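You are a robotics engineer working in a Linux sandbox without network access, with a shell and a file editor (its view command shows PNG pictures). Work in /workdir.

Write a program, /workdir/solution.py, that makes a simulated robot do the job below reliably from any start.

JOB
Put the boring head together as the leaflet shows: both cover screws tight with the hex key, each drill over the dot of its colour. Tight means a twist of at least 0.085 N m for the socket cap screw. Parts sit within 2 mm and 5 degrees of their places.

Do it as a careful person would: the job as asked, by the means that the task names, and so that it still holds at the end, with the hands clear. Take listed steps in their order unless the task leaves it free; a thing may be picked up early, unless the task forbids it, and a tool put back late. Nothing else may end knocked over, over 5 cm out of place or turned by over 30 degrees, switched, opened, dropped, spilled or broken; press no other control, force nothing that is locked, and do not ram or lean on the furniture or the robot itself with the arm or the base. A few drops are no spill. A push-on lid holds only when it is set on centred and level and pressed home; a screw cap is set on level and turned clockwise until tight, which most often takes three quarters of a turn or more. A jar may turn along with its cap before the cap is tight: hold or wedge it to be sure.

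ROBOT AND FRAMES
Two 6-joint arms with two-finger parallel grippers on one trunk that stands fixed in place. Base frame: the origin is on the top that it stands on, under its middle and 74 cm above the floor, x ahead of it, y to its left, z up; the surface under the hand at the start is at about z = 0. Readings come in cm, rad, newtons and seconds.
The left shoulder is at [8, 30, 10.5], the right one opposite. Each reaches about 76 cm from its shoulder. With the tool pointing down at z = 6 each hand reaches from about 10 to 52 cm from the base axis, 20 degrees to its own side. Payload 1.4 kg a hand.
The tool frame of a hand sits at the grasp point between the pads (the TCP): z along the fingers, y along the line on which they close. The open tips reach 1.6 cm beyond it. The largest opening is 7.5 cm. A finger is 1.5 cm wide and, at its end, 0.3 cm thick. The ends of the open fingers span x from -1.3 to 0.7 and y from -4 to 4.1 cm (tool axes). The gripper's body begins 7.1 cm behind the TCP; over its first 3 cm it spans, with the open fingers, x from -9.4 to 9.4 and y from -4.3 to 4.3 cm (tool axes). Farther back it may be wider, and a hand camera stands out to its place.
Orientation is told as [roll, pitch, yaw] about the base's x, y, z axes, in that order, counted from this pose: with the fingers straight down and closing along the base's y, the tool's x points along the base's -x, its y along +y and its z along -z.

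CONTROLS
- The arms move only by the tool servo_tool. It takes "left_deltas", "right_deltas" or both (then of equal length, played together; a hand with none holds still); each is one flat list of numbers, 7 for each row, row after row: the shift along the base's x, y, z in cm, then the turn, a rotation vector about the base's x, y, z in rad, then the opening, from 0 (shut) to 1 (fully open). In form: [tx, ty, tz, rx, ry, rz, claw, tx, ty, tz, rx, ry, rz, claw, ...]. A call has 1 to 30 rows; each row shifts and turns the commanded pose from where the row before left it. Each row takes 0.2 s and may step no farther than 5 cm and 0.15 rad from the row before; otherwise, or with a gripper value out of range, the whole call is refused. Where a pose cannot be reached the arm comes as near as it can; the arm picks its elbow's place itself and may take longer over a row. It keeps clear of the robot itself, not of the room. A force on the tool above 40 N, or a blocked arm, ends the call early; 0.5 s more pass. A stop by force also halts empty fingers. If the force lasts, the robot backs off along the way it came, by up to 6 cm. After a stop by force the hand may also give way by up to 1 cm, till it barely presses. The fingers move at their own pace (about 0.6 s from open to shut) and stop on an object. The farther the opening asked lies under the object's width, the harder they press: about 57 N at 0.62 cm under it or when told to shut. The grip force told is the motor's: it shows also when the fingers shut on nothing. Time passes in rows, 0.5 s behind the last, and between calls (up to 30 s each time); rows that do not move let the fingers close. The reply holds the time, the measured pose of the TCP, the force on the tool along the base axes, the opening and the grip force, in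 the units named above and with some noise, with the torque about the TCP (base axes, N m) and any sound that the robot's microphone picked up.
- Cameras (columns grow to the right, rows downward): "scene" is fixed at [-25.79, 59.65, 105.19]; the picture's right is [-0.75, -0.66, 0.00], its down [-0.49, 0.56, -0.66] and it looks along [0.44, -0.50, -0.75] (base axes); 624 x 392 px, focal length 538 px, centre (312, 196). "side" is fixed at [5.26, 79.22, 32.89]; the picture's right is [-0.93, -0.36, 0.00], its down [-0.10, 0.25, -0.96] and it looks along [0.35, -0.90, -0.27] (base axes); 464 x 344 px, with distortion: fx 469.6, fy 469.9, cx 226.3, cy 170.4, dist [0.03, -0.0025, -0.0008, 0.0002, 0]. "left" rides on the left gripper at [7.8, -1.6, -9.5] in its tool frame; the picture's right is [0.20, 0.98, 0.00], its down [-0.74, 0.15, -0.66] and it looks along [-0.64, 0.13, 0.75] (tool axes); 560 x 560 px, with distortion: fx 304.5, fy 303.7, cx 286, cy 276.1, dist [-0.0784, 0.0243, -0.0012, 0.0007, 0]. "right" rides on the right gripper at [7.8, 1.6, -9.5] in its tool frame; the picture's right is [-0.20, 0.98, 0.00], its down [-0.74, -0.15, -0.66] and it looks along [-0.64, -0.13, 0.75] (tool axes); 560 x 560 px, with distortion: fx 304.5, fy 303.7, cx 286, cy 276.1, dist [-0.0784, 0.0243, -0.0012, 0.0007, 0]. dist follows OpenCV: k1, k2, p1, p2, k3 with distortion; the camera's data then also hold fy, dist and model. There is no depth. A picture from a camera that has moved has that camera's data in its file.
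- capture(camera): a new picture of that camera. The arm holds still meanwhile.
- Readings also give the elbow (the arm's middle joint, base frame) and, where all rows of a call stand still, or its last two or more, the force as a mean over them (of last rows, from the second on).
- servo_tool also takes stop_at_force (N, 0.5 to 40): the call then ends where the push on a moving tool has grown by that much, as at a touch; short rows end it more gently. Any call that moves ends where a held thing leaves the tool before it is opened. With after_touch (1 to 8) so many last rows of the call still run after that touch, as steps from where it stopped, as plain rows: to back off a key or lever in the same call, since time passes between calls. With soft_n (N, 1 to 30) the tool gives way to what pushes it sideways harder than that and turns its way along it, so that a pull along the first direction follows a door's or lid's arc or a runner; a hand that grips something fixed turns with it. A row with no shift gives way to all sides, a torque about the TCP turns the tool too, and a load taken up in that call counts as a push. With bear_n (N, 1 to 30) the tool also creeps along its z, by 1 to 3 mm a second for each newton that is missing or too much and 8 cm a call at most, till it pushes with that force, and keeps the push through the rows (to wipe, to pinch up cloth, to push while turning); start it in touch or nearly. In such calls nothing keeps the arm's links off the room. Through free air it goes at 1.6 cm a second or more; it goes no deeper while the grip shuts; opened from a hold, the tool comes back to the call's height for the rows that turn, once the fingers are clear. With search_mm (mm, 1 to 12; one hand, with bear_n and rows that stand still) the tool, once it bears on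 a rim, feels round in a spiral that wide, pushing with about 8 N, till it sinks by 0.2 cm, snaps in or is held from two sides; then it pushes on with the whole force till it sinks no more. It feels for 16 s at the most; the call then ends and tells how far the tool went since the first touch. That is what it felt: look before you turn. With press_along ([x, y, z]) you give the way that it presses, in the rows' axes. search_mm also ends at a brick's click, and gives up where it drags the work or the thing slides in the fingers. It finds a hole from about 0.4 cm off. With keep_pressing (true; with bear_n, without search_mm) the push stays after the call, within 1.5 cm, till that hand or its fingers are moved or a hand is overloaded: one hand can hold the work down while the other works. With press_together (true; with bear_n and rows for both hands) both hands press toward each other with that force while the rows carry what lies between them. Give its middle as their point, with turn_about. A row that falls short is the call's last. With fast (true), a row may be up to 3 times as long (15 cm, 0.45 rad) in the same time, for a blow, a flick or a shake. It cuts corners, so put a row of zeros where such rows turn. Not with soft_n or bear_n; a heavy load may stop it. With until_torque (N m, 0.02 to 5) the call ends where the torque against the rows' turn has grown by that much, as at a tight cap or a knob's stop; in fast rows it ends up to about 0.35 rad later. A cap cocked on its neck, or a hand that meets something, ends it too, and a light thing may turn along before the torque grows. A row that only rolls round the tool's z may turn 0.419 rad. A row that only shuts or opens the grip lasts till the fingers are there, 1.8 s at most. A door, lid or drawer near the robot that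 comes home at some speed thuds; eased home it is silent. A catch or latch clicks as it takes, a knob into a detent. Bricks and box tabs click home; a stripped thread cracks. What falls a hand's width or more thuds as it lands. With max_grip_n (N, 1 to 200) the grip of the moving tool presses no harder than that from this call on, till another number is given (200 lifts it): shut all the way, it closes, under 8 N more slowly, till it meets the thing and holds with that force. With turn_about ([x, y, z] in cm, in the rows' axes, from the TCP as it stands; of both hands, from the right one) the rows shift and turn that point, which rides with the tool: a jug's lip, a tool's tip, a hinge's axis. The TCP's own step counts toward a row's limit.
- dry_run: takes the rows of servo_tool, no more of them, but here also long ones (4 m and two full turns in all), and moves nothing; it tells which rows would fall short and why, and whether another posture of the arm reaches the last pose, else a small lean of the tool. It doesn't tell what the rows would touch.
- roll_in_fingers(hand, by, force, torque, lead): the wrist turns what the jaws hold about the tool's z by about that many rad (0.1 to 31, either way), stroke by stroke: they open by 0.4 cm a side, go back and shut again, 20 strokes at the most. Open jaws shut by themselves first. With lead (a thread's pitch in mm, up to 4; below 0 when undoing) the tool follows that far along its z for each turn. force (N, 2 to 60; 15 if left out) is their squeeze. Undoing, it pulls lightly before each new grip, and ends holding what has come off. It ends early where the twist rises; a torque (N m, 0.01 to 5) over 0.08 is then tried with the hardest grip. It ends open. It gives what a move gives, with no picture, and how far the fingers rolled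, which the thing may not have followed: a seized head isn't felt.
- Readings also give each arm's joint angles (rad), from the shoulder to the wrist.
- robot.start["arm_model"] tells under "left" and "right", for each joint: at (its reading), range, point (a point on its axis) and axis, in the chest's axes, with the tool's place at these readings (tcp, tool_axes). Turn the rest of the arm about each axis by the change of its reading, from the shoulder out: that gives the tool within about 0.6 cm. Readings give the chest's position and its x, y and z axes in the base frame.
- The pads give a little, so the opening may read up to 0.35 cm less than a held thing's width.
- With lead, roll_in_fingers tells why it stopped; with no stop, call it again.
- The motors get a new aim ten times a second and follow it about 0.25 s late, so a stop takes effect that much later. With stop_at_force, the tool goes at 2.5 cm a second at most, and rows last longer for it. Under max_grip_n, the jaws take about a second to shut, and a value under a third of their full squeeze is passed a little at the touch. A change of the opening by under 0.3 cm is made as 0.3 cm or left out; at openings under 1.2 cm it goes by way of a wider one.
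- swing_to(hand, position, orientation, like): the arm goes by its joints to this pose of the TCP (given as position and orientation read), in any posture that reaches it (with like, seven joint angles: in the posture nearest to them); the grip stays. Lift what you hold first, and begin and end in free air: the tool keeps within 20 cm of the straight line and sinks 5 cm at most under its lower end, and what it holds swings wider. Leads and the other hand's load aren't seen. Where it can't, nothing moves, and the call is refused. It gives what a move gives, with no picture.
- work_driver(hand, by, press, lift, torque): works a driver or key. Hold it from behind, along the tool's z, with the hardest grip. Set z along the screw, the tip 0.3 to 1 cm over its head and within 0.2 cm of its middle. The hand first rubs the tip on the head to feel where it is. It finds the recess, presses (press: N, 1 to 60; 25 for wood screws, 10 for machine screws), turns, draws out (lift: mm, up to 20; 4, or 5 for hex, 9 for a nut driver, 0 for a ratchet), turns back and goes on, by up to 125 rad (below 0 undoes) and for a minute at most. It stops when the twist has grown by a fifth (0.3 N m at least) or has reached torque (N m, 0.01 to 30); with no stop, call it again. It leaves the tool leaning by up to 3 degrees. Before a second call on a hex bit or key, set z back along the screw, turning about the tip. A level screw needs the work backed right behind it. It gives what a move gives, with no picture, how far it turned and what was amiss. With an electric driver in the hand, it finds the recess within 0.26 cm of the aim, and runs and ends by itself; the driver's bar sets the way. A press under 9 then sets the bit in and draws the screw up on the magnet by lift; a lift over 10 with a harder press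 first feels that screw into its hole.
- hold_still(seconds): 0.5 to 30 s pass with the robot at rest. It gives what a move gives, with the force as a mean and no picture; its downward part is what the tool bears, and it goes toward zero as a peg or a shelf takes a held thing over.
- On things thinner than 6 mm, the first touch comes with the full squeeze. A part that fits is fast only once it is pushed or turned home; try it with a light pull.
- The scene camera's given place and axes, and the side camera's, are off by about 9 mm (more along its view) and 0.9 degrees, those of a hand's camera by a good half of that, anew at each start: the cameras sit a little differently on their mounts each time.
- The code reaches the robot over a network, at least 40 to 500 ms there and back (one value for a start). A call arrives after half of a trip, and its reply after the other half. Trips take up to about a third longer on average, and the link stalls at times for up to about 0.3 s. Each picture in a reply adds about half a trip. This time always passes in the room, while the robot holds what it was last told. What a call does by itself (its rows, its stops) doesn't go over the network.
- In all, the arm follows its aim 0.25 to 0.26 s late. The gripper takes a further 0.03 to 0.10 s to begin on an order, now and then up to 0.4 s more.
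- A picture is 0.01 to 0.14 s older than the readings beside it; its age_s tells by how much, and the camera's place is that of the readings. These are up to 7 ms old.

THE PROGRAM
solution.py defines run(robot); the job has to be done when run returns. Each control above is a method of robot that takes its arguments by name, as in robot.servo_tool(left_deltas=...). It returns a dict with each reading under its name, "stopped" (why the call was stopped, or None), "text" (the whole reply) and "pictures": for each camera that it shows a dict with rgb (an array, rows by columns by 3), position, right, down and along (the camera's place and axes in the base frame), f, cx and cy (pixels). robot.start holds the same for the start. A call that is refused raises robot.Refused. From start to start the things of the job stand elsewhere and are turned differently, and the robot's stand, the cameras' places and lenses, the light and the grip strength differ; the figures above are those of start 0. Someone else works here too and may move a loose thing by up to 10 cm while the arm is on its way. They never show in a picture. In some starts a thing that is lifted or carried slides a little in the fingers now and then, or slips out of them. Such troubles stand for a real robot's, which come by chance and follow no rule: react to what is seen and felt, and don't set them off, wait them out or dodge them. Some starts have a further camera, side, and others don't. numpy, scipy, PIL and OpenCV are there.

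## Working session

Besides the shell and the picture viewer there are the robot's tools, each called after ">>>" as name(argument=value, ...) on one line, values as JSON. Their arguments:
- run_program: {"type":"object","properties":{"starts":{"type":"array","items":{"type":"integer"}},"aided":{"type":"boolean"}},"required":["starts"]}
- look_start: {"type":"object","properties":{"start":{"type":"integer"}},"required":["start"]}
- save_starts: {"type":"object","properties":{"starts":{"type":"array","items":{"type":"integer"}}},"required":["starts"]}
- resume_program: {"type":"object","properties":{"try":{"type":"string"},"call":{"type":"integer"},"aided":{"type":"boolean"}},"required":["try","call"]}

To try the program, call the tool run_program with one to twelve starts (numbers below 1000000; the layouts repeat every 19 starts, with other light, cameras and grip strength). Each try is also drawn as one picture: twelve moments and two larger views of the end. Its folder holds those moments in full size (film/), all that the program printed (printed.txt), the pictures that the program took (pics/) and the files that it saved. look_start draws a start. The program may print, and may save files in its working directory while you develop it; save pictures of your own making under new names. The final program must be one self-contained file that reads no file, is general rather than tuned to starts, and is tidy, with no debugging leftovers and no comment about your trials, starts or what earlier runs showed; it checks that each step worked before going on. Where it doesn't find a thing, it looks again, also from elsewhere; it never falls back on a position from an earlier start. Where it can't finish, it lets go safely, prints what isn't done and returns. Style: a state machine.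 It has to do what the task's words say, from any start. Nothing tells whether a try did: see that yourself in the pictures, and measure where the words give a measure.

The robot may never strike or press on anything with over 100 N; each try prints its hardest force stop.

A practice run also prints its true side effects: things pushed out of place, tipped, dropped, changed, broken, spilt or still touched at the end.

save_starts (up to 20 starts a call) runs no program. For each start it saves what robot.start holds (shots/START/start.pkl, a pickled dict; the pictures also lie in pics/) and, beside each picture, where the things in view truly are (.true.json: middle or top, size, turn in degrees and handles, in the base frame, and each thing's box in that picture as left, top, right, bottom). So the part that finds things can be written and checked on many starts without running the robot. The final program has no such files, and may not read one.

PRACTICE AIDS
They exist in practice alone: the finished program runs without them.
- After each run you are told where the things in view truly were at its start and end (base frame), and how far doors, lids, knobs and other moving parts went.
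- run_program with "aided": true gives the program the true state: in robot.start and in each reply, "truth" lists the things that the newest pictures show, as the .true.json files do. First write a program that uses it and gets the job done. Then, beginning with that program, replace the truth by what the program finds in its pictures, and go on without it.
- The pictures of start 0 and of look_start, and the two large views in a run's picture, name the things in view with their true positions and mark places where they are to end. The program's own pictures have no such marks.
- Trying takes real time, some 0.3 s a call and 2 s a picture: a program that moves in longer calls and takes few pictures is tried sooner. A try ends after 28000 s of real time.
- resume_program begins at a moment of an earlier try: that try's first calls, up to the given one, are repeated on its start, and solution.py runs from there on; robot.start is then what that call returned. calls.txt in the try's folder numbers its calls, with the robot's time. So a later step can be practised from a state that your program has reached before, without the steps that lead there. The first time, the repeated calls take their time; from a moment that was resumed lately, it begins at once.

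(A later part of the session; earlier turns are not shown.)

```bash
cd /workdir; cat src/d_things.py src/e_hand.py
```

```text
# ---------------------------------------------------------------------------
# The kit, in its own frame: the origin is on the table under the middle of the housing
# ---------------------------------------------------------------------------

MAT_X, MAT_Y, MAT_TOP = (-16.0, 16.0), (-41.5, 38.4), 0.9
POCKET_FLOOR, BODY_TOP, COVER_THICKNESS = 3.14, 4.1, 0.8
BUSHINGS = [8.0 - 3.2 * k for k in range(6)]
SCREW_HOLES = [11.2, -11.2]
PIN_HOLE = -14.4
DOTS = np.array([(-2.9, y, 2.8) for y in BUSHINGS])
SPINDLE_RACK = [(x, y) for x in (-4.6, 2.0) for y in (18.6, 24.8, 31.0)]
DRILL_RACK = [(x, y) for x in (-3.0, 2.0) for y in (-23.0, -27.4, -31.8)]
SCREW_BLOCK = [(-10.0, 1.0), (-10.0, 5.5)]
PIN_BLOCK, KEY_BLOCK = (-10.0, -6.5), (10.5, -27.0)
COVER_STRIPS = shift(10.8, 0.0, 1.8)


def kit_shape():
    def block(at, half_x, half_y, top):
        return box((at[0] - half_x, at[0] + half_x), (at[1] - half_y, at[1] + half_y), (MAT_TOP, top), WOOD)

    solids = [
        box((-50, 40), (-70, 70), (-4, 0), WOOD),
        box(MAT_X, MAT_Y, (0, MAT_TOP), WOOD), box(MAT_X, MAT_Y, (MAT_TOP, MAT_TOP + 0.01), MAT),
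        box((-3.76, 3.76), (-16.17, 13.13), (MAT_TOP, 1.4), GREEN), box((-1.58, 1.58), (-15.78, -12.6), (1.4, BODY_TOP), GREEN),
        box((-2.9, 2.9), (-12.6, 12.6), (1.4, POCKET_FLOOR), STEEL), box((-2.902, -2.9), (-10.03, 10.03), (1.87, 3.73), WHITE),
        block((-1.3, 24.8), 5.1, 8.0, 2.1), block((-0.5, -27.4), 3.8, 5.7, 2.5), block(KEY_BLOCK, 1.6, 1.6, 3.9),
        block(PIN_BLOCK, 1.3, 1.3, 2.3), block((-10.0, 3.25), 1.3, 3.55, 2.1),
        disc(0.41, (0, PIN_HOLE, BODY_TOP), HOLE), disc(0.45, (*PIN_BLOCK, 2.3), HOLE)]
    for side in (-1, 1):
        solids += [box(sorted((1.9 * side, 2.9 * side)), (-12.6, 12.6), (POCKET_FLOOR, BODY_TOP), STEEL),
                   box((-1.9, 1.9), sorted((9.9 * side, 12.6 * side)), (POCKET_FLOOR, BODY_TOP), STEEL),
                   block((10.8, 6.4 * side), 3.3, 0.4, 1.8)]
    for y, dot in zip(BUSHINGS, DOTS):
        solids += [disc(0.75, (0, y, POCKET_FLOOR), BRASS), disc(0.48, (0, y, POCKET_FLOOR), HOLE, layer=2),
                   disc(0.69, dot, DOT, ry(math.pi / 2), layer=2)]
    solids += [disc(0.29, (0, y, BODY_TOP), HOLE) for y in SCREW_HOLES]
    solids += [disc(0.53, (*at, 2.1), HOLE) for at in SPINDLE_RACK] + [disc(0.33, (*at, 2.1), HOLE) for at in SCREW_BLOCK]
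    return Shape(solids)


KIT = kit_shape()
LEAFLET = Shape([box((0, 0.4), (-24, 22), (0, 34), UNKNOWN)]).placed(shift(17.6) @ ry(0.45))
ROBOT_FEET = (Shape([rod(5.5, 0, 70, FINGER)]).solids
              + [solid for y in (-30, 30) for solid in Shape([rod(5.0, 0, 14, FINGER), box((-4, 4), (-10.5, 10.5), (0, 0.6), FINGER)]).placed(shift(6, y))])


LEANS = np.radians(np.arange(-105, 106, 7.5))


@dataclass(eq=False)
class Grip:
    """A way to take a part between the fingers."""
    height: float       # where along its axis they take it
    width: float        # its width there
    pads: tuple         # the points between the fingers, as x and z of the tool, that may meet this place
    turns: tuple = (np.eye(4),)     # how the part may be turned, with the fingers closing along y
    leans: tuple = tuple(LEANS)     # how the tool may lean about that line
    spare: float = 1.2  # how much wider than the part the fingers open
    cost: float = 0.0

    @property
    def holds(self):
        """The poses that the part may have in the tool frame."""
        return np.array([shift(x, 0, z) @ DOWN @ ry(lean) @ turn @ shift(z=-self.height)
                         for lean in self.leans for x, z in self.pads for turn in self.turns])

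    @property
    def opening(self):
        return min(self.width + self.spare, FULL_OPENING)


@dataclass(eq=False)
class Place:
    """A pose for a part, and how deep it then sits in a hole."""
    pose: np.ndarray
    depth: float = 0.0


@dataclass(eq=False)
class Kind:
    """A kind of part. Its frame has the origin at the middle of its foot and z up its axis, as it stands in its place."""
    name: str
    count: int
    shape: Shape
    colour: int         # the material by which it is spotted
    places: list        # where it belongs in the head
    sockets: list       # where the racks hold it
    tilts: tuple        # the tilts of its axis at which it can rest on a flat top, the likeliest first
    stopover_tilts: tuple
    grips: list
    lift: float = 3.6   # how far straight up from a place the hand begins and ends
    is_round: bool = True

    @cached_property
    def length(self):
        return float(self.shape.outline[:, 2].max())

    @property
    def middle(self):
        return UP * self.length / 2

    @cached_property
    def mark(self):
        """The middle of what shows its colour."""
        return self.shape.frames[self.shape.materials[:-1] == self.colour, :3, 3].mean(0)

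    def resting(self, tilt, heading, place):
        """Its pose at rest on a top, with its middle over a place."""
        T = rz(heading) @ ry(tilt)
        middle = apply(T, self.middle)
        return shift(place[0] - middle[0], place[1] - middle[1], place[2] - apply(T, self.shape.outline)[:, 2].min()) @ T

    def spins(self, T):
        """The pose T in each of the spins about its axis in which it looks the same and may be held."""
        if not self.is_round:
            return T @ rz(np.array([0, math.pi]))
        tilt = tilt_of(T)
        level = shift_by(T[:3, 3]) @ rz(heading_of(T)) @ ry(tilt)
        return level @ rz(np.arange(0, 2 * math.pi, math.pi / 12 if math.sin(tilt) < 0.3 else math.pi))

    def aligned(self, T, like):
        """The pose T, spun about its axis to come as near to the pose like as it can while it looks the same."""
        if self.is_round:
            return shift_by(T[:3, 3]) @ turn_onto(like[:3, 2], T[:3, 2]) @ shift_by(-like[:3, 3]) @ like
        return T if T[:3, 1] @ like[:3, 1] > 0 else T @ rz(math.pi)


def holes(spots, floor, top):
    return [Place(shift(*spot, floor), top - floor) for spot in spots]


def drill_kind(name, colour):
    shape = Shape([rod(0.49, 0, 2.55, STEEL), rod(0.34, 2.55, 5.25, colour), rod(0.39, 5.25, 5.45, STEEL), rod(0.08, 5.45, 5.7, STEEL)])
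    return Kind(name, 3, shape, colour, DRILL_PLACES, holes(DRILL_RACK, 1.2, 2.5), tilts=(0, 1.6), stopover_tilts=(0, 1.6),
                grips=[Grip(4.4, 0.8, ((0, 0.3), (0, 1.15)))])


DRILL_PLACES = holes([(0, y) for y in BUSHINGS], 4.85, 7.25)
TIGHT_SCREW_FOOT = 3.5
CROSSWISE = (rz(math.pi / 2),)
SCREW_PADS = ((0, 1.25), (0.3, 1.35), (-0.3, 1.35))
# Held by its handle, the key has its axis through the wrist's centre, so that the arm stays put while it turns the key.
HANDLE_GRIP = Grip(8.2, 1.35, ((-1.5, -2.5),), CROSSWISE, (0.2,), spare=2.0)

SPINDLE = Kind(
    "spindle", 6, Shape([rod(0.49, 0, 1.08, STEEL), rod(1.66, 1.08, 1.84, BRASS), rod(0.79, 1.84, 5.17, STEEL), disc(0.49, (0, 0, 5.17), HOLE)]),
    BRASS, holes([(0, y) for y in BUSHINGS[::-1]], 2.08, POCKET_FLOOR), holes(SPINDLE_RACK, 1.1, 2.1),
    tilts=(0, 0.78, 1.78), stopover_tilts=(0, 0.78), grips=[Grip(3.9, 1.57, ((0, 0.3), (0, 0.9)))])
COVER = Kind(
    "cover", 1, Shape([box((-2.72, 2.72), (-12.5, 12.5), (0, COVER_THICKNESS), STEEL)]
                      + [disc(0.81, (0, y, COVER_THICKNESS), HOLE) for y in BUSHINGS] + [disc(0.3, (0, y, COVER_THICKNESS), HOLE) for y in SCREW_HOLES]),
    STEEL, [Place(shift(z=BODY_TOP), 3.15)], [Place(COVER_STRIPS)],
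    tilts=(0,), stopover_tilts=(), grips=[Grip(0.45, 5.44, ((0, 1.25), (0.3, 1.25)), CROSSWISE, spare=2.0)], lift=4.0, is_round=False)
SCREW = Kind(
    "screw", 2, Shape([rod(0.275, 0.04, 1.4, BLACK), rod(0.47, 1.4, 1.97, BLACK)]),
    BLACK, holes([(0, y) for y in SCREW_HOLES[::-1]], 4.0, BODY_TOP + COVER_THICKNESS), holes(SCREW_BLOCK, 0.9, 2.1),
    tilts=(1.4, 0.7, math.pi), stopover_tilts=(1.4,),
    grips=[Grip(1.7, 1.0, SCREW_PADS),
           Grip(1.0, 2.05, SCREW_PADS, [rz(a) @ ry(1.4) for a in (math.pi / 2, -math.pi / 2)], LEANS[8:21], spare=0.9, cost=2.0)])
KEY = Kind(
    "key", 1, Shape([rod(0.28, 0, 7.4, STEEL)] + Shape(rounded_box((0.8, 3.6, 0.8), 0.3, YELLOW)).placed(shift(z=8.2))),
    YELLOW, [], holes([KEY_BLOCK], 1.1, 3.9) + holes(SCREW_BLOCK, 0.9, 2.1),
    tilts=(1.5,), stopover_tilts=(), grips=[HANDLE_GRIP, Grip(5.5, 0.55, ((0, 1.1),), cost=3.0)], lift=5.8, is_round=False)
RED_DRILL, BLACK_DRILL = drill_kind("red drill", RED), drill_kind("black drill", BLACK)
PIN = Kind(
    "index pin", 1, Shape([rod(0.375, 0, 1.83, BRASS), rod(0.68, 1.83, 3.45, BRASS), rod(0.22, 3.45, 4.9, BRASS)]),
    BRASS, holes([(0, PIN_HOLE)], 2.27, BODY_TOP), holes([PIN_BLOCK], 0.9, 2.3),
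    tilts=(0, 1.42, 1.85), stopover_tilts=(0, 1.42), grips=[Grip(2.75, 1.36, ((0, 0.9), (0, 1.1))), Grip(4.3, 0.5, ((0, 1.1),), cost=2.0)])
KINDS = (SPINDLE, COVER, SCREW, KEY, RED_DRILL, BLACK_DRILL, PIN)


@dataclass(eq=False)
class Part:
    kind: Kind
    pose: np.ndarray
    seen_from: float = math.inf     # the distance from which its pose was measured
    place: Place = None     # where it is seated in the head, once it is
    doubts: int = 0         # how many pictures in a row have not shown it there
    tight: bool = False

    @property
    def solids(self):
        return self.kind.shape.placed(self.pose)

    @property
    def middle(self):
        return apply(self.pose, self.kind.middle)

    def update(self, pose, seen_from):
        """Takes over a measured pose, and notes whether that is one of its places."""
        self.pose, self.seen_from, self.doubts, self.place = pose, seen_from, 0, None
        for place in self.kind.places:
            gaps = apply(pose, self.kind.shape.outline) - apply(self.kind.aligned(place.pose, pose), self.kind.shape.outline)
            if seen_from < 30 and norm(gaps[:, :2]).mean() < 0.2 and -0.7 < gaps[:, 2].max() < 0.16:
                self.place = place


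# ---------------------------------------------------------------------------
# The gripper, in the tool frame; a finger's y counts outward from its inner face
# ---------------------------------------------------------------------------

FULL_OPENING = 7.5
# Cross-sections of a finger from its tip to its root: z, x of its front and back edges, x of its ridge, and its thickness there.
FINGER_SECTIONS = ((1.6, 0.55, -0.48, 0.6, 0.26), (0.2, 0.7, -1.75, 0.6, 0.5), (-1.96, 0.95, -3.7, 0.6, 1.1),
                   (-3.6, 1.15, -6.0, 0.6, 1.85), (-5.3, 1.3, -10.5, 0.6, 3.0))
FINGER_OUTLINE = np.array([(-3.7, 0.13, -1.96), (-1.75, 0, 0.2), (-0.48, 0, 1.58), (0.53, 0.01, 1.6),
                           (0.61, 0.26, 1.6), (0.61, 0.75, -1.13), (0.61, 1.6, -3.18)])
FINGER_OUTLINE_POINTS = (20, 20, 10, 4, 30, 30)
FINGER_CORNERS = np.array([[(front, 0, z), (ridge, thick, z), (back, 0.15 + thick * 0.25, z), (back, 0, z)]
                           for z, front, back, ridge, thick in FINGER_SECTIONS])
WRIST_BALLS = np.array([(3.5, 0, 0, 4.0), (7.0, 0, 0, 4.0), (0, 0, 7.4, 5.0), (0, 0, 0, 4.5)])


def both_fingers(points, width):
    points = points + (0, width / 2, 0)
    return np.array([points, points * (1, -1, 1)])


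def finger_skin():
    """Points on a finger's surface, closer together toward its tip, each with the berth that it should be given."""
    rows = []
    for lower, upper, spacing in zip(FINGER_CORNERS, FINGER_CORNERS[1:], (0.45, 0.7, 1.0, 1.3)):
        for ring in np.linspace(lower, upper, math.ceil((lower[0, 2] - upper[0, 2]) / spacing), endpoint=False):
            for a, b in zip(ring, np.roll(ring, -1, 0)):
                rows.extend(np.linspace(a, b, math.ceil(norm(b - a) / spacing), endpoint=False))
    points = np.array(rows)
    return points, np.interp(-points[:, 2], (-1.6, 0, 5), (0, 0.08, 0.5))


FINGER_SKIN, FINGER_BERTH = finger_skin()


def gripper_balls(width, mount):
    """Balls, as rows of x, y, z and radius, that cover the fingers, the gripper's body and its camera."""
    fingers = np.c_[both_fingers(FINGER_SKIN, width).reshape(-1, 3), np.tile(FINGER_BERTH, 2)]
    rail = [(x, y, -6.6, 1.7) for x in np.linspace(-10, 0.3, 6) for y in np.linspace(-1, 1, 6) * max(4.3, width / 2 + 2)]
    motor = [(-4.4, 0, z, 3.8) for z in (-10, -13)]
    camera = [(*point, 2.1) for point in np.linspace((0, 0, -9.5), mount[:3, 3] + (0.7, 0, -0.8), 5)]
    return np.vstack([fingers, rail, motor, camera])


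def hide_behind_gripper(picture, width):
    """Shortens the sight of a picture, whose pose is in the tool frame, where the gripper is in the way."""
    rows, cols = picture.sight.shape
    rays = picture.rays(np.moveaxis(np.mgrid[0.5:rows:2, 0.5:cols:2][::-1], 0, -1)).astype(np.float32)
    sight = np.full(rays.shape[:2], FAR, np.float32)
    pieces = [both_fingers(FINGER_CORNERS[k:k + 2].reshape(-1, 3), width) for k in range(len(FINGER_CORNERS) - 1)]
    body = np.array([(x, y, z) for x in (-11, 1.4) for y in (-8, 8) for z in (-8, -5.0)])
    for corners in [finger for pair in pieces for finger in pair] + [body]:
        pixels = picture.project(corners) / 2
        (u0, v0), (u1, v1) = pixels.min(0).clip(0).astype(int), pixels.max(0).clip(0, FAR).astype(int) + 2
        planes = ConvexHull(corners).equations
        toward = rays[v0:v1, u0:u1] @ planes[:, :3].T + 1e-9
        meets = -(planes[:, :3] @ picture.eye + planes[:, 3]) / toward
        enter, leave = np.where(toward < 0, meets, 0).max(-1), np.where(toward > 0, meets, FAR).min(-1)
        sight[v0:v1, u0:u1] = np.minimum(sight[v0:v1, u0:u1], np.where(enter < leave, enter, FAR))
    sight = cv2.resize(cv2.erode(sight, np.ones((3, 3))), (cols, rows), interpolation=cv2.INTER_NEAREST)
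    picture.sight = np.minimum(picture.sight, sight)


class FingerOutline:
    """The edges of the two fingers that the hand's own camera sees against the background."""

    def __init__(self, width):
        steps = np.concatenate([k + (np.arange(n) + 0.5) / n for k, n in enumerate(FINGER_OUTLINE_POINTS)])
        k = steps.astype(int)
        tangents = FINGER_OUTLINE[k + 1] - FINGER_OUTLINE[k]
        self.points = both_fingers(FINGER_OUTLINE[k] + tangents * (steps - k)[:, None], width).reshape(-1, 3)
        self.tangents = np.vstack([tangents, tangents * (-1, 1, -1)])

    def visible_edges(self, picture, T, others):
        world = apply(T, self.points)
        along = picture.project(world + 0.01 * self.tangents @ T[:3, :3].T) - picture.project(world)
        return self.points, unit(along) @ QUARTER_TURN, np.array([[BACKGROUND], [FINGER]]).repeat(len(world), 1)


# ---------------------------------------------------------------------------
# A hand: its readings, its moves and its camera
# ---------------------------------------------------------------------------

ROWS_PER_CALL = 30


class Trouble(Exception):
    """A step did not go as it should."""


class Hand:
    def __init__(self, robot, name, kit_in_base):
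        self.robot, self.name = robot, name
        self.joints, self.ways = None, np.zeros(6)
        self.note(robot.start)
        self.aim = self.joints      # where the arm comes to rest on average, for what it has been told so far
        self.claw = self.width / FULL_OPENING
        self.held, self.grip = None, None       # the part between the fingers, with its pose in the tool frame, and how they hold it
        picture = Picture(robot.start["pictures"][name])
        self.tint, self.mount_freedom, self.mount_fits = picture.tint, spreads(0.4, 0.007), 0
        picture.pose = inv(self.reading) @ picture.pose
        self.calibration = Calibration(inv(kit_in_base) @ SHOULDERS[name], picture.pose)
        self.find_fingers(picture)

    def note(self, reply):
        self.reply = reply
        roll, pitch, yaw = reply[self.name + "_orientation"]
        self.reading = shift_by(reply[self.name + "_position"]) @ rz(yaw) @ ry(pitch) @ rx(roll) @ DOWN
        joints = inverse(inv(SHOULDERS[self.name]) @ self.reading)
        if self.joints is not None:
            self.ways = np.clip(self.ways + (joints - self.joints) / 0.004, -1, 1)
        self.joints = joints
        self.width = reply[self.name + "_gripper_width"]

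    @property
    def pose(self):
        return self.calibration.tool(self.joints, self.ways)

    @property
    def is_calibrated(self):
        return len(self.calibration.sights) >= 3

    @property
    def has_lost_hold(self):
        return self.held is not None and self.width < self.grip.width / 2

    def send(self, steps, **options):
        rows = np.c_[steps, np.full(len(steps), self.claw)]
        self.note(self.robot.servo_tool(**{self.name + "_deltas": rows.ravel().tolist()}, **options))
        if self.reply["stopped"]:
            self.aim = self.joints
        if self.has_lost_hold:
            raise Trouble(f"the {self.held.kind.name} slipped out of the {self.name} hand")
        return self.reply["stopped"]

    def drive(self, path, step=3.5, turn=0.12, touching=False, **options):
        """Moves through a dense path of joint angles. Tells why it stopped, if it did.

        Each move ends a little off by chance, so a short one only counts in part toward where the arm is aimed.
        """
        path = np.vstack([self.aim, path])
        poses = forward(path)
        steps = difference(poses[1:], poses[:-1])
        progress = np.r_[0, np.cumsum(np.maximum(norm(steps[:, :3]) / step, norm(steps[:, 3:]) / turn) + 1e-9)]
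        marks = np.linspace(0, progress[-1], math.ceil(progress[-1]) + 1)
        poses = forward(np.array([np.interp(marks, progress, column) for column in path.T]).T)
        steps = difference(poses[1:], poses[:-1])
        for first in range(0, len(steps), ROWS_PER_CALL):
            if self.send(steps[first:first + ROWS_PER_CALL], **options):
                return self.reply["stopped"]
        trust = 0 if touching else np.interp(abs(path[-1] - path[0]).max(), (0.02, 0.5), (0.35, 1))
        self.aim = path[-1] + trust * (self.joints - path[-1])
        return None

    def joints_for(self, T):
        """The joint angles for a tool pose, which leans outward, about the foot of a held part, if the arm can't reach it otherwise."""
        outward = apply(rz(self.calibration.joints(T)[0]), (0, -1, 0))
        pivot = (T @ self.held.pose if self.held else T)[:3, 3]
        options = self.calibration.joints(twisted(T, np.linspace(0, 0.3, 31)[:, None] * np.r_[0, 0, 0, outward], pivot), self.ways)
        margins = np.minimum(joint_margin(options), 0.03)
        if margins.max() < -0.02:
            raise Trouble(f"the {self.name} arm is at the end of its reach")
        return options[np.argmax(margins - np.linspace(0, 0.03, 31))]

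    def slide(self, target, step=2.0, **options):
        """Moves the tool along a straight line."""
        start = self.calibration.tool(self.aim, self.ways)
        poses = twisted(start, np.linspace(0, 1, 9)[1:, None] * difference(target, start), start[:3, 3])
        return self.drive([self.joints_for(T) for T in poses], step, **options)

    def move_to(self, target, **options):
        if self.slide(target, **options):
            raise Trouble(f"the {self.name} hand was stopped")

    def settle(self, target, tolerance, tries=4):
        """Corrects the tool's pose until the TCP, or the foot of the held part, is where the target puts it."""
        target, point = self.calibration.tool(self.joints_for(target), self.ways), self.held.pose if self.held else np.eye(4)
        for _ in range(tries):
            gap = difference(target @ point, self.pose @ point)
            if norm(gap[:3] * (1, 1, 0.6)) < tolerance and norm(gap[3:]) < 0.02:
                return
            self.move_to(target)

    def rise(self, height):
        self.move_to(shift(z=height) @ self.pose)

    def open_to(self, width):
        self.claw = min(width / FULL_OPENING, 1.0)
        self.send(np.zeros((1, 6)))

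    def balls(self, width=None):
        """Balls that cover the hand and what it holds, in the tool frame."""
        balls = gripper_balls(self.width if width is None else width, self.calibration.mount)
        if self.held and width is None:
            points = apply(self.held.pose, self.held.kind.shape.outline[::3])
            balls = np.vstack([balls, np.c_[points, np.zeros(len(points))]])
        return balls

    def find_fingers(self, picture):
        """Refines the camera's place on the hand from the outline of the fingers."""
        sigmas = (16, 8, 4, 2, 1) if self.mount_fits == 0 else (2, 1)
        fit = fit_edges(FingerOutline(self.width), np.eye(4), self.mount_freedom, picture.eye, [picture], sigmas=sigmas)
        if fit.support > 0.6:
            picture.pose = self.calibration.mount = inv(fit.pose) @ picture.pose
            self.mount_freedom = np.linalg.cholesky(fit.covariance + spreads(0.003, 0.0002) ** 2)
            self.mount_fits += 1

    def capture(self):
        """A new picture, with its pose in the tool frame."""
        picture = Picture(self.robot.capture(camera=self.name)["pictures"][self.name], self.tint)
        self.tint, picture.pose = picture.tint, self.calibration.mount
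        if self.mount_fits < 6 and not self.held:
            self.find_fingers(picture)
        hide_behind_gripper(picture, self.width)
        return picture
```

```bash
cd /workdir; cat src/f_planning.py src/h_carrying.py
```

```text
# ---------------------------------------------------------------------------
# Planning: ways through the room, and grasps that serve at both ends of a carry
# ---------------------------------------------------------------------------

BERTH = 2.0             # kept from everything on the way, where the two ends allow it
JOINT_RESERVE = 0.07
CARRY_COST = 2.5


def clearance(room, hand, joints, balls, limit=BERTH):
    """How far, up to a limit, the hand and its wrist stay from everything in the room, for rows of joint angles."""
    tools, small = hand.calibration.tool(joints), balls[:, 3] < 1
    large = np.concatenate([apply(tools, balls[~small, :3]), apply(hand.calibration.wrist(joints), WRIST_BALLS[:, :3])], -2)
    radii = np.r_[balls[~small, 3], WRIST_BALLS[:, 3]]
    return np.minimum((room.distance(apply(tools, balls[small, :3]), limit + 0.5) - balls[small, 3]).min(-1),
                      (room.distance(large, limit + radii.max()) - radii).min(-1))


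def sweep(joints):
    """How far the hand has gone at each point of a path of joint angles."""
    corners = apply(forward(joints), [(0, 0, 2), (8, 0, -10), (-9, 0, -6)])
    return np.r_[0, np.cumsum(norm(np.diff(corners, axis=0)).max(1))]


def densify(corners, spacing=0.8):
    legs = [np.linspace(a, b, math.ceil(sweep(np.linspace(a, b, 5))[-1] / spacing) + 1)[1:] for a, b in zip(corners, corners[1:])]
    return np.vstack([corners[0]] + legs)


def raised(joints, height):
    """Joint angles with the tool higher up, leaning outward as far as the arm needs for it."""
    T = shift(z=height) @ forward(joints)
    outward = apply(rz(joints[0]), (0, -1, 0))
    options = inverse(twisted(T, np.linspace(0, 0.6, 13)[:, None] * np.r_[0, 0, 0, outward], T[:3, 3]))
    good = np.flatnonzero(joint_margin(options) > min(JOINT_RESERVE, joint_margin(joints) - 1e-6))
    return options[good[0]] if len(good) else joints - (0, height / 45, 0, 0, 0, 0)


def find_route(room, hand, goal):
    """A path of joint angles from where the hand is to a goal, as short as a good berth allows."""
    start, balls = hand.aim, hand.balls()
    ends = clearance(room, hand, np.array([start, goal]), balls)
    heights = (0, 2, 4, 7, 11)
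    options = [[start, raised(start, a), raised(goal, b), goal] for a in heights for b in heights]
    options += [[start, raised(start, a), raised((start + goal) / 2, b), raised(goal, a), goal] for a in heights[1:] for b in (8, 14, 20)]
    random = np.random.default_rng(0)
    for _ in range(60):
        via = raised((start + goal) / 2, 8) + random.normal(0, 0.3, 6)
        options.append([start, raised(start, random.choice(heights)), via.clip(JOINTS_LOW + 0.1, JOINTS_HIGH - 0.1),
                        raised(goal, random.choice(heights)), goal])
    best, best_cost = None, math.inf
    for k, corners in enumerate(options):
        if best is not None and k >= len(options) - 60 and best_cost < 1.5 * sweep(best)[-1]:
            break
        if sweep(np.array(corners))[-1] > best_cost:
            continue
        path = densify(corners)
        gone = sweep(path)
        if gone[-1] < best_cost:
            clear = clearance(room, hand, path, balls)
            wanted = np.minimum(BERTH, np.minimum(ends[0] + 0.35 * gone, ends[1] + 0.35 * (gone[-1] - gone)))
            cost = gone[-1] + 25 * np.maximum(wanted - clear, 0).sum()
            if cost < best_cost and (clear > np.minimum(wanted - 0.25, wanted / 2)).all():
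                best, best_cost = path, cost
    if best is None:
        raise Trouble(f"the {hand.name} hand finds no clear way")
    return best


@dataclass(eq=False)
class Grasp:
    """A hand with a grip, and the poses in the tool frame that a part may have in it."""
    hand: Hand
    grip: Grip
    holds: np.ndarray

    def costs(self, room, kind, poses, least=0.02):
        """The cost of taking or leaving a part with each hold at each pose; infinite where the arm can't or the hand would touch."""
        hand, tools = self.hand, poses @ inv(self.holds)[:, None]
        joints = hand.calibration.joints(shift(z=np.linspace(0, 3.2, 3))[:, None, None] @ tools)
        margin = joint_margin(joints).min(0)
        balls = hand.balls(self.grip.opening)
        lowest = (apply(tools, balls[::5, :3])[..., 2] - balls[::5, 3]).min(-1)
        good = (margin > JOINT_RESERVE + least / 2) & (tools[..., 2, 2] < -0.3) & (lowest > least)
        costs = np.full(margin.shape, np.inf)
        if good.any():
            joints, room = joints[:, good], Shape(room.solids + kind.shape.placed(poses[0]))
            clear = clearance(room, hand, joints[0], balls, 0.6)
            clear[clear > least] = np.minimum(clear[clear > least], clearance(room, hand, joints[1:, clear > least], balls, 0.6).min(0))
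            cost = (5 * np.maximum(0.3 - margin[good], 0) + 3 * np.maximum(0.5 - clear, 0) + np.arccos(-tools[good][:, 2, 2]) ** 2
                    + 0.3 * joints[0, :, 4] ** 2 + 0.1 * joints[0, :, 5] ** 2)
            costs[good] = np.where(clear > least, cost, np.inf)
        return costs


@dataclass(eq=False)
class Station:
    """The poses that a part may have at a place, and a function from a grasp to its costs there by hold and pose."""
    poses: np.ndarray
    depth: float
    costs: Callable


@dataclass(eq=False)
class Carry:
    """A hand takes a part at one pose and leaves it at a place, with the part's pose in the tool frame in between."""
    hand: Hand = None
    grip: Grip = None
    hold: np.ndarray = None
    take: np.ndarray = None
    put: Place = None
    cost: float = math.inf


def cost_of(chain):
    return sum(carry.cost for carry in chain)


class Planner:
    """Plans the carries of a part, which lies on the bench or is in a hand. With whim, it tries other holds than the best."""

    def __init__(self, room, hands, part, stopovers, whim=0.0):
        self.room, self.kind, self.whim = room, part.kind, whim
        self.grasps = [Grasp(hand, grip, grip.holds) for hand in hands for grip in part.kind.grips]
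        self.stopovers = [self.station(place) for place in stopovers]
        self.start = self.station(Place(part.pose))
        for hand in hands:
            if hand.held is part:
                self.grasps.append(Grasp(hand, hand.grip, part.pose[None]))
                self.start = Station(np.eye(4)[None], 0, lambda grasp: np.array([[0 if grasp is self.grasps[-1] else np.inf]]))

    def station(self, place):
        poses = self.kind.spins(place.pose)

        def costs(grasp):
            plain = grasp.costs(self.room, self.kind, poses)
            return plain + self.whim * np.random.default_rng(round(100 * self.whim)).random(plain.shape)

        return Station(poses, place.depth, cache(costs))

    def carry(self, start, end):
        best = Carry()
        for grasp in self.grasps:
            if np.isfinite(start.costs(grasp)).any():
                first, second = start.costs(grasp), end.costs(grasp)
                totals = first.min(1) + second.min(1) + grasp.grip.cost + CARRY_COST
                k = totals.argmin()
                if totals[k] < best.cost:
                    best = Carry(grasp.hand, grasp.grip, grasp.holds[k], start.poses[first[k].argmin()],
                                 Place(end.poses[second[k].argmin()], end.depth), totals[k])
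        return best

    def to(self, goal):
        """The cheapest chain of carries to a station, by way of one or two stopovers if that is better."""
        best = [self.carry(self.start, goal)]
        if cost_of(best) > 2 * CARRY_COST + 1:
            inward = [(stop, self.carry(self.start, stop)) for stop in self.stopovers]
            inward = [(stop, carry) for stop, carry in inward if carry.cost < math.inf]
            best = min([best] + [[carry, self.carry(stop, goal)] for stop, carry in inward], key=cost_of)
            if inward and cost_of(best) > 3 * CARRY_COST + 6:
                outward = [(stop, self.carry(stop, goal)) for stop in self.stopovers]
                best = min([best] + [[first, self.carry(a, b), last] for a, first in inward for b, last in outward if last.cost < math.inf],
                           key=cost_of)
        return best

    def aside(self):
        """The cheapest carry to any stopover."""
        return [min([Carry()] + [self.carry(self.start, stop) for stop in self.stopovers], key=lambda carry: carry.cost)]
# ---------------------------------------------------------------------------
# Taking a part up and setting it down
# ---------------------------------------------------------------------------

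# Where a part is tried around a hole, one after another: along and across the camera's view, which shows the latter better
TRIALS = [(0.0, 0.0)] * 2 + [(1.4 * r * math.cos(2.4 * k), 0.8 * r * math.sin(2.4 * k)) for k, r in enumerate(np.linspace(0.07, 0.22, 13))]


def trial_offset(hand, number):
    view = (hand.pose @ hand.calibration.mount)[:3, 2]
    return apply(rz(math.atan2(view[1], view[0])), (*TRIALS[number % len(TRIALS)], 0))[:2]


def find_held(bench, hand, picture):
    """Refits the held part to a picture. Tells whether it is still between the fingers."""
    kind, tool = hand.held.kind, picture.pose @ inv(hand.calibration.mount)
    guess, others = tool @ hand.held.pose, bench.fixtures + bench.solids()
    pivot, downward = apply(guess, UP * hand.grip.height), np.r_[UP - tool[:3, 1] * tool[2, 1], 0, 0, 0]
    firm = fit_edges(kind.shape, guess, spreads(0.025, 0.008, tool), pivot, [picture], others, (2, 1))
    slid = fit_edges(kind.shape, guess, np.c_[spreads((0.07, 0.04, 0.07), (0.012, 0.15, 0.012), tool), 0.4 * downward], pivot,
                     [picture], others, (12, 6, 3, 1.5, 1))
    fit = firm if firm.support > slid.support - 0.12 and firm.strain < 5 else slid
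    if fit.support > 0.45:
        hand.held.pose = inv(tool) @ fit.pose
    return fit.support > 0.45


def look_at_held(bench, hand):
    """Tells how far the held part's foot has moved in the fingers since the last look."""
    before, picture = hand.held.pose, bench.look(hand)
    if not find_held(bench, hand, picture):
        raise Trouble(f"the {hand.held.kind.name} is not as it should be in the {hand.name} hand")
    return norm(hand.held.pose[:3, 3] - before[:3, 3])


def take_up(bench, part, carry):
    hand, grip, kind = carry.hand, carry.grip, part.kind

    def tool(height):
        return shift(z=height) @ kind.aligned(part.pose, carry.take) @ inv(carry.hold)

    def check():
        before = part.middle
        bench.take_stock(bench.look(hand))
        if part not in bench.parts or part.place or norm(part.middle - before) > 1.0:
            raise Trouble(f"the {kind.name} is not as it was")
        if np.isinf(Grasp(hand, grip, carry.hold[None]).costs(bench.room([part]), kind, kind.aligned(part.pose, carry.take)[None], -0.12)):
            raise Trouble(f"there is no room for the fingers at the {kind.name}")

    hand.open_to(grip.opening)
    bench.travel(hand, hand.joints_for(tool(kind.lift)))
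    check()
    hand.settle(tool(kind.lift), 0.25, tries=2)
    hand.move_to(tool(0.3))
    check()
    hand.settle(tool(0), 0.1, tries=3)
    hold = inv(hand.pose) @ kind.aligned(part.pose, carry.take)
    hand.open_to(0)
    bench.parts.remove(part)
    if not -0.4 < hand.width - grip.width < 0.25:
        trouble = Trouble(f"the fingers closed to {hand.width:.2f} cm on the {kind.name}")
        hand.open_to(grip.opening)
        bench.suspect(part.middle)
        raise trouble
    pinched = apply(hold, UP * grip.height)     # the fingers centre the part and turn it square to their faces
    hold = twisted(hold, np.r_[0, -pinched[1], 0, rotvec(turn_onto(hold[:3, :3] @ carry.hold[1, :3], np.eye(3)[1]))], pinched)
    hand.held, hand.grip = Part(kind, hold), grip
    hand.rise(kind.lift)
    look_at_held(bench, hand)


def bring_over(bench, hand, place):
    """Brings the held part to just over a place, or over the mouth of its hole."""
    def tool(height):
        return shift(z=height) @ place.pose @ inv(hand.held.pose)

    kind = hand.held.kind
    bench.travel(hand, hand.joints_for(tool(max(kind.lift, place.depth + 0.8))))
    look_at_held(bench, hand)
    if np.isinf(Grasp(hand, hand.grip, hand.held.pose[None]).costs(bench.room(), kind, place.pose[None], -0.12)):
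        raise Trouble(f"the {kind.name} has slid in the fingers")
    hand.settle(tool(max(kind.lift, place.depth + 0.8)), 0.25, tries=2)
    hand.move_to(tool(place.depth + 0.4))
    look_at_held(bench, hand)


class Insertion:
    """Puts the held part into a hole by touch. Positions count from the part's place."""

    def __init__(self, bench, hand, place):
        self.bench, self.hand, self.place = bench, hand, place

    def tool(self, x, y, z):
        return shift(x, y, z) @ self.place.pose @ inv(self.hand.held.pose)

    @property
    def position(self):
        return (self.hand.pose @ self.hand.held.pose)[:3, 3] - self.place.pose[:3, 3]

    def run(self):
        """Dips the part at the hole's mouth, here and there, till it sinks in and goes home."""
        hand, depth = self.hand, self.place.depth
        for number in range(len(TRIALS)):
            offset = trial_offset(hand, number)
            hand.move_to(self.tool(*offset, depth + 0.3))
            if number % 3 == 2:
                look_at_held(self.bench, hand)
            hand.settle(self.tool(*offset, depth + 0.3), 0.1, tries=1)
            hand.move_to(self.tool(*offset, depth - 0.7), step=0.3, touching=True)
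            if self.position[2] < depth - 0.3 and self.push_home():
                return
        hand.move_to(self.tool(0, 0, depth + 0.5))
        raise Trouble(f"the {hand.held.kind.name} does not go in")

    def push_home(self):
        """Pushes on stretch by stretch, leaning a little to a new side each time that the part sticks."""
        stuck = 0
        while stuck < 5:
            x, y, z = self.position
            aside = 0.1 * min(stuck, 1) * np.array([math.cos(2 * stuck), math.sin(2 * stuck)])
            self.hand.move_to(self.tool(*(aside + (x, y)), max(z - 1.2, -0.6)), step=0.5, touching=True)
            if self.position[2] < 0.15:
                self.hand.move_to(self.tool(*(self.position - 0.15 * UP)), touching=True)
                return True
            stuck += self.position[2] > z - 0.15
        self.hand.move_to(self.tool(*self.position[:2], self.place.depth + 0.3), touching=True)
        return False


def set_down(hand, place):
    hand.move_to(shift(z=-0.2) @ place.pose @ inv(hand.held.pose), step=0.3, touching=True)


def let_go(bench, hand):
    """Opens the fingers, withdraws and looks at the part that was left."""
    part = Part(hand.held.kind, hand.pose @ hand.held.pose)
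    hand.held = None
    hand.open_to(hand.grip.opening)
    bench.parts.append(part)
    hand.rise(part.kind.lift)
    bench.take_stock(bench.look(hand))


def lay_down(bench, hand):
    """Lowers a part, however it sits in the fingers, till it meets a free spot of the mat, and lets go of it there."""
    kind = hand.held.kind
    spot, _ = next(bench.free_spots(hand.held, [bench.midway + (14 if hand.name == "left" else -14)]))
    over = shift(*spot[:2], MAT_TOP + kind.length + 4) @ rz(math.pi / 2 * (kind is COVER)) @ DOWN
    options = hand.calibration.joints(over @ rz(np.array([0, math.pi])))
    bench.travel(hand, options[joint_margin(options).argmax()])
    over = hand.pose
    for depth in np.arange(0.5, over[2, 3] - MAT_TOP - 1.8, 0.5):
        if hand.slide(shift(z=-depth) @ over, touching=True) or hand.pose[2, 3] > over[2, 3] - depth + 0.3:
            break
    hand.held = None
    hand.open_to(FULL_OPENING if kind is COVER else hand.grip.opening + 1.5)
    hand.rise(kind.lift)
    bench.suspect(over[:3, 3])
    bench.take_stock(bench.look(hand))
```

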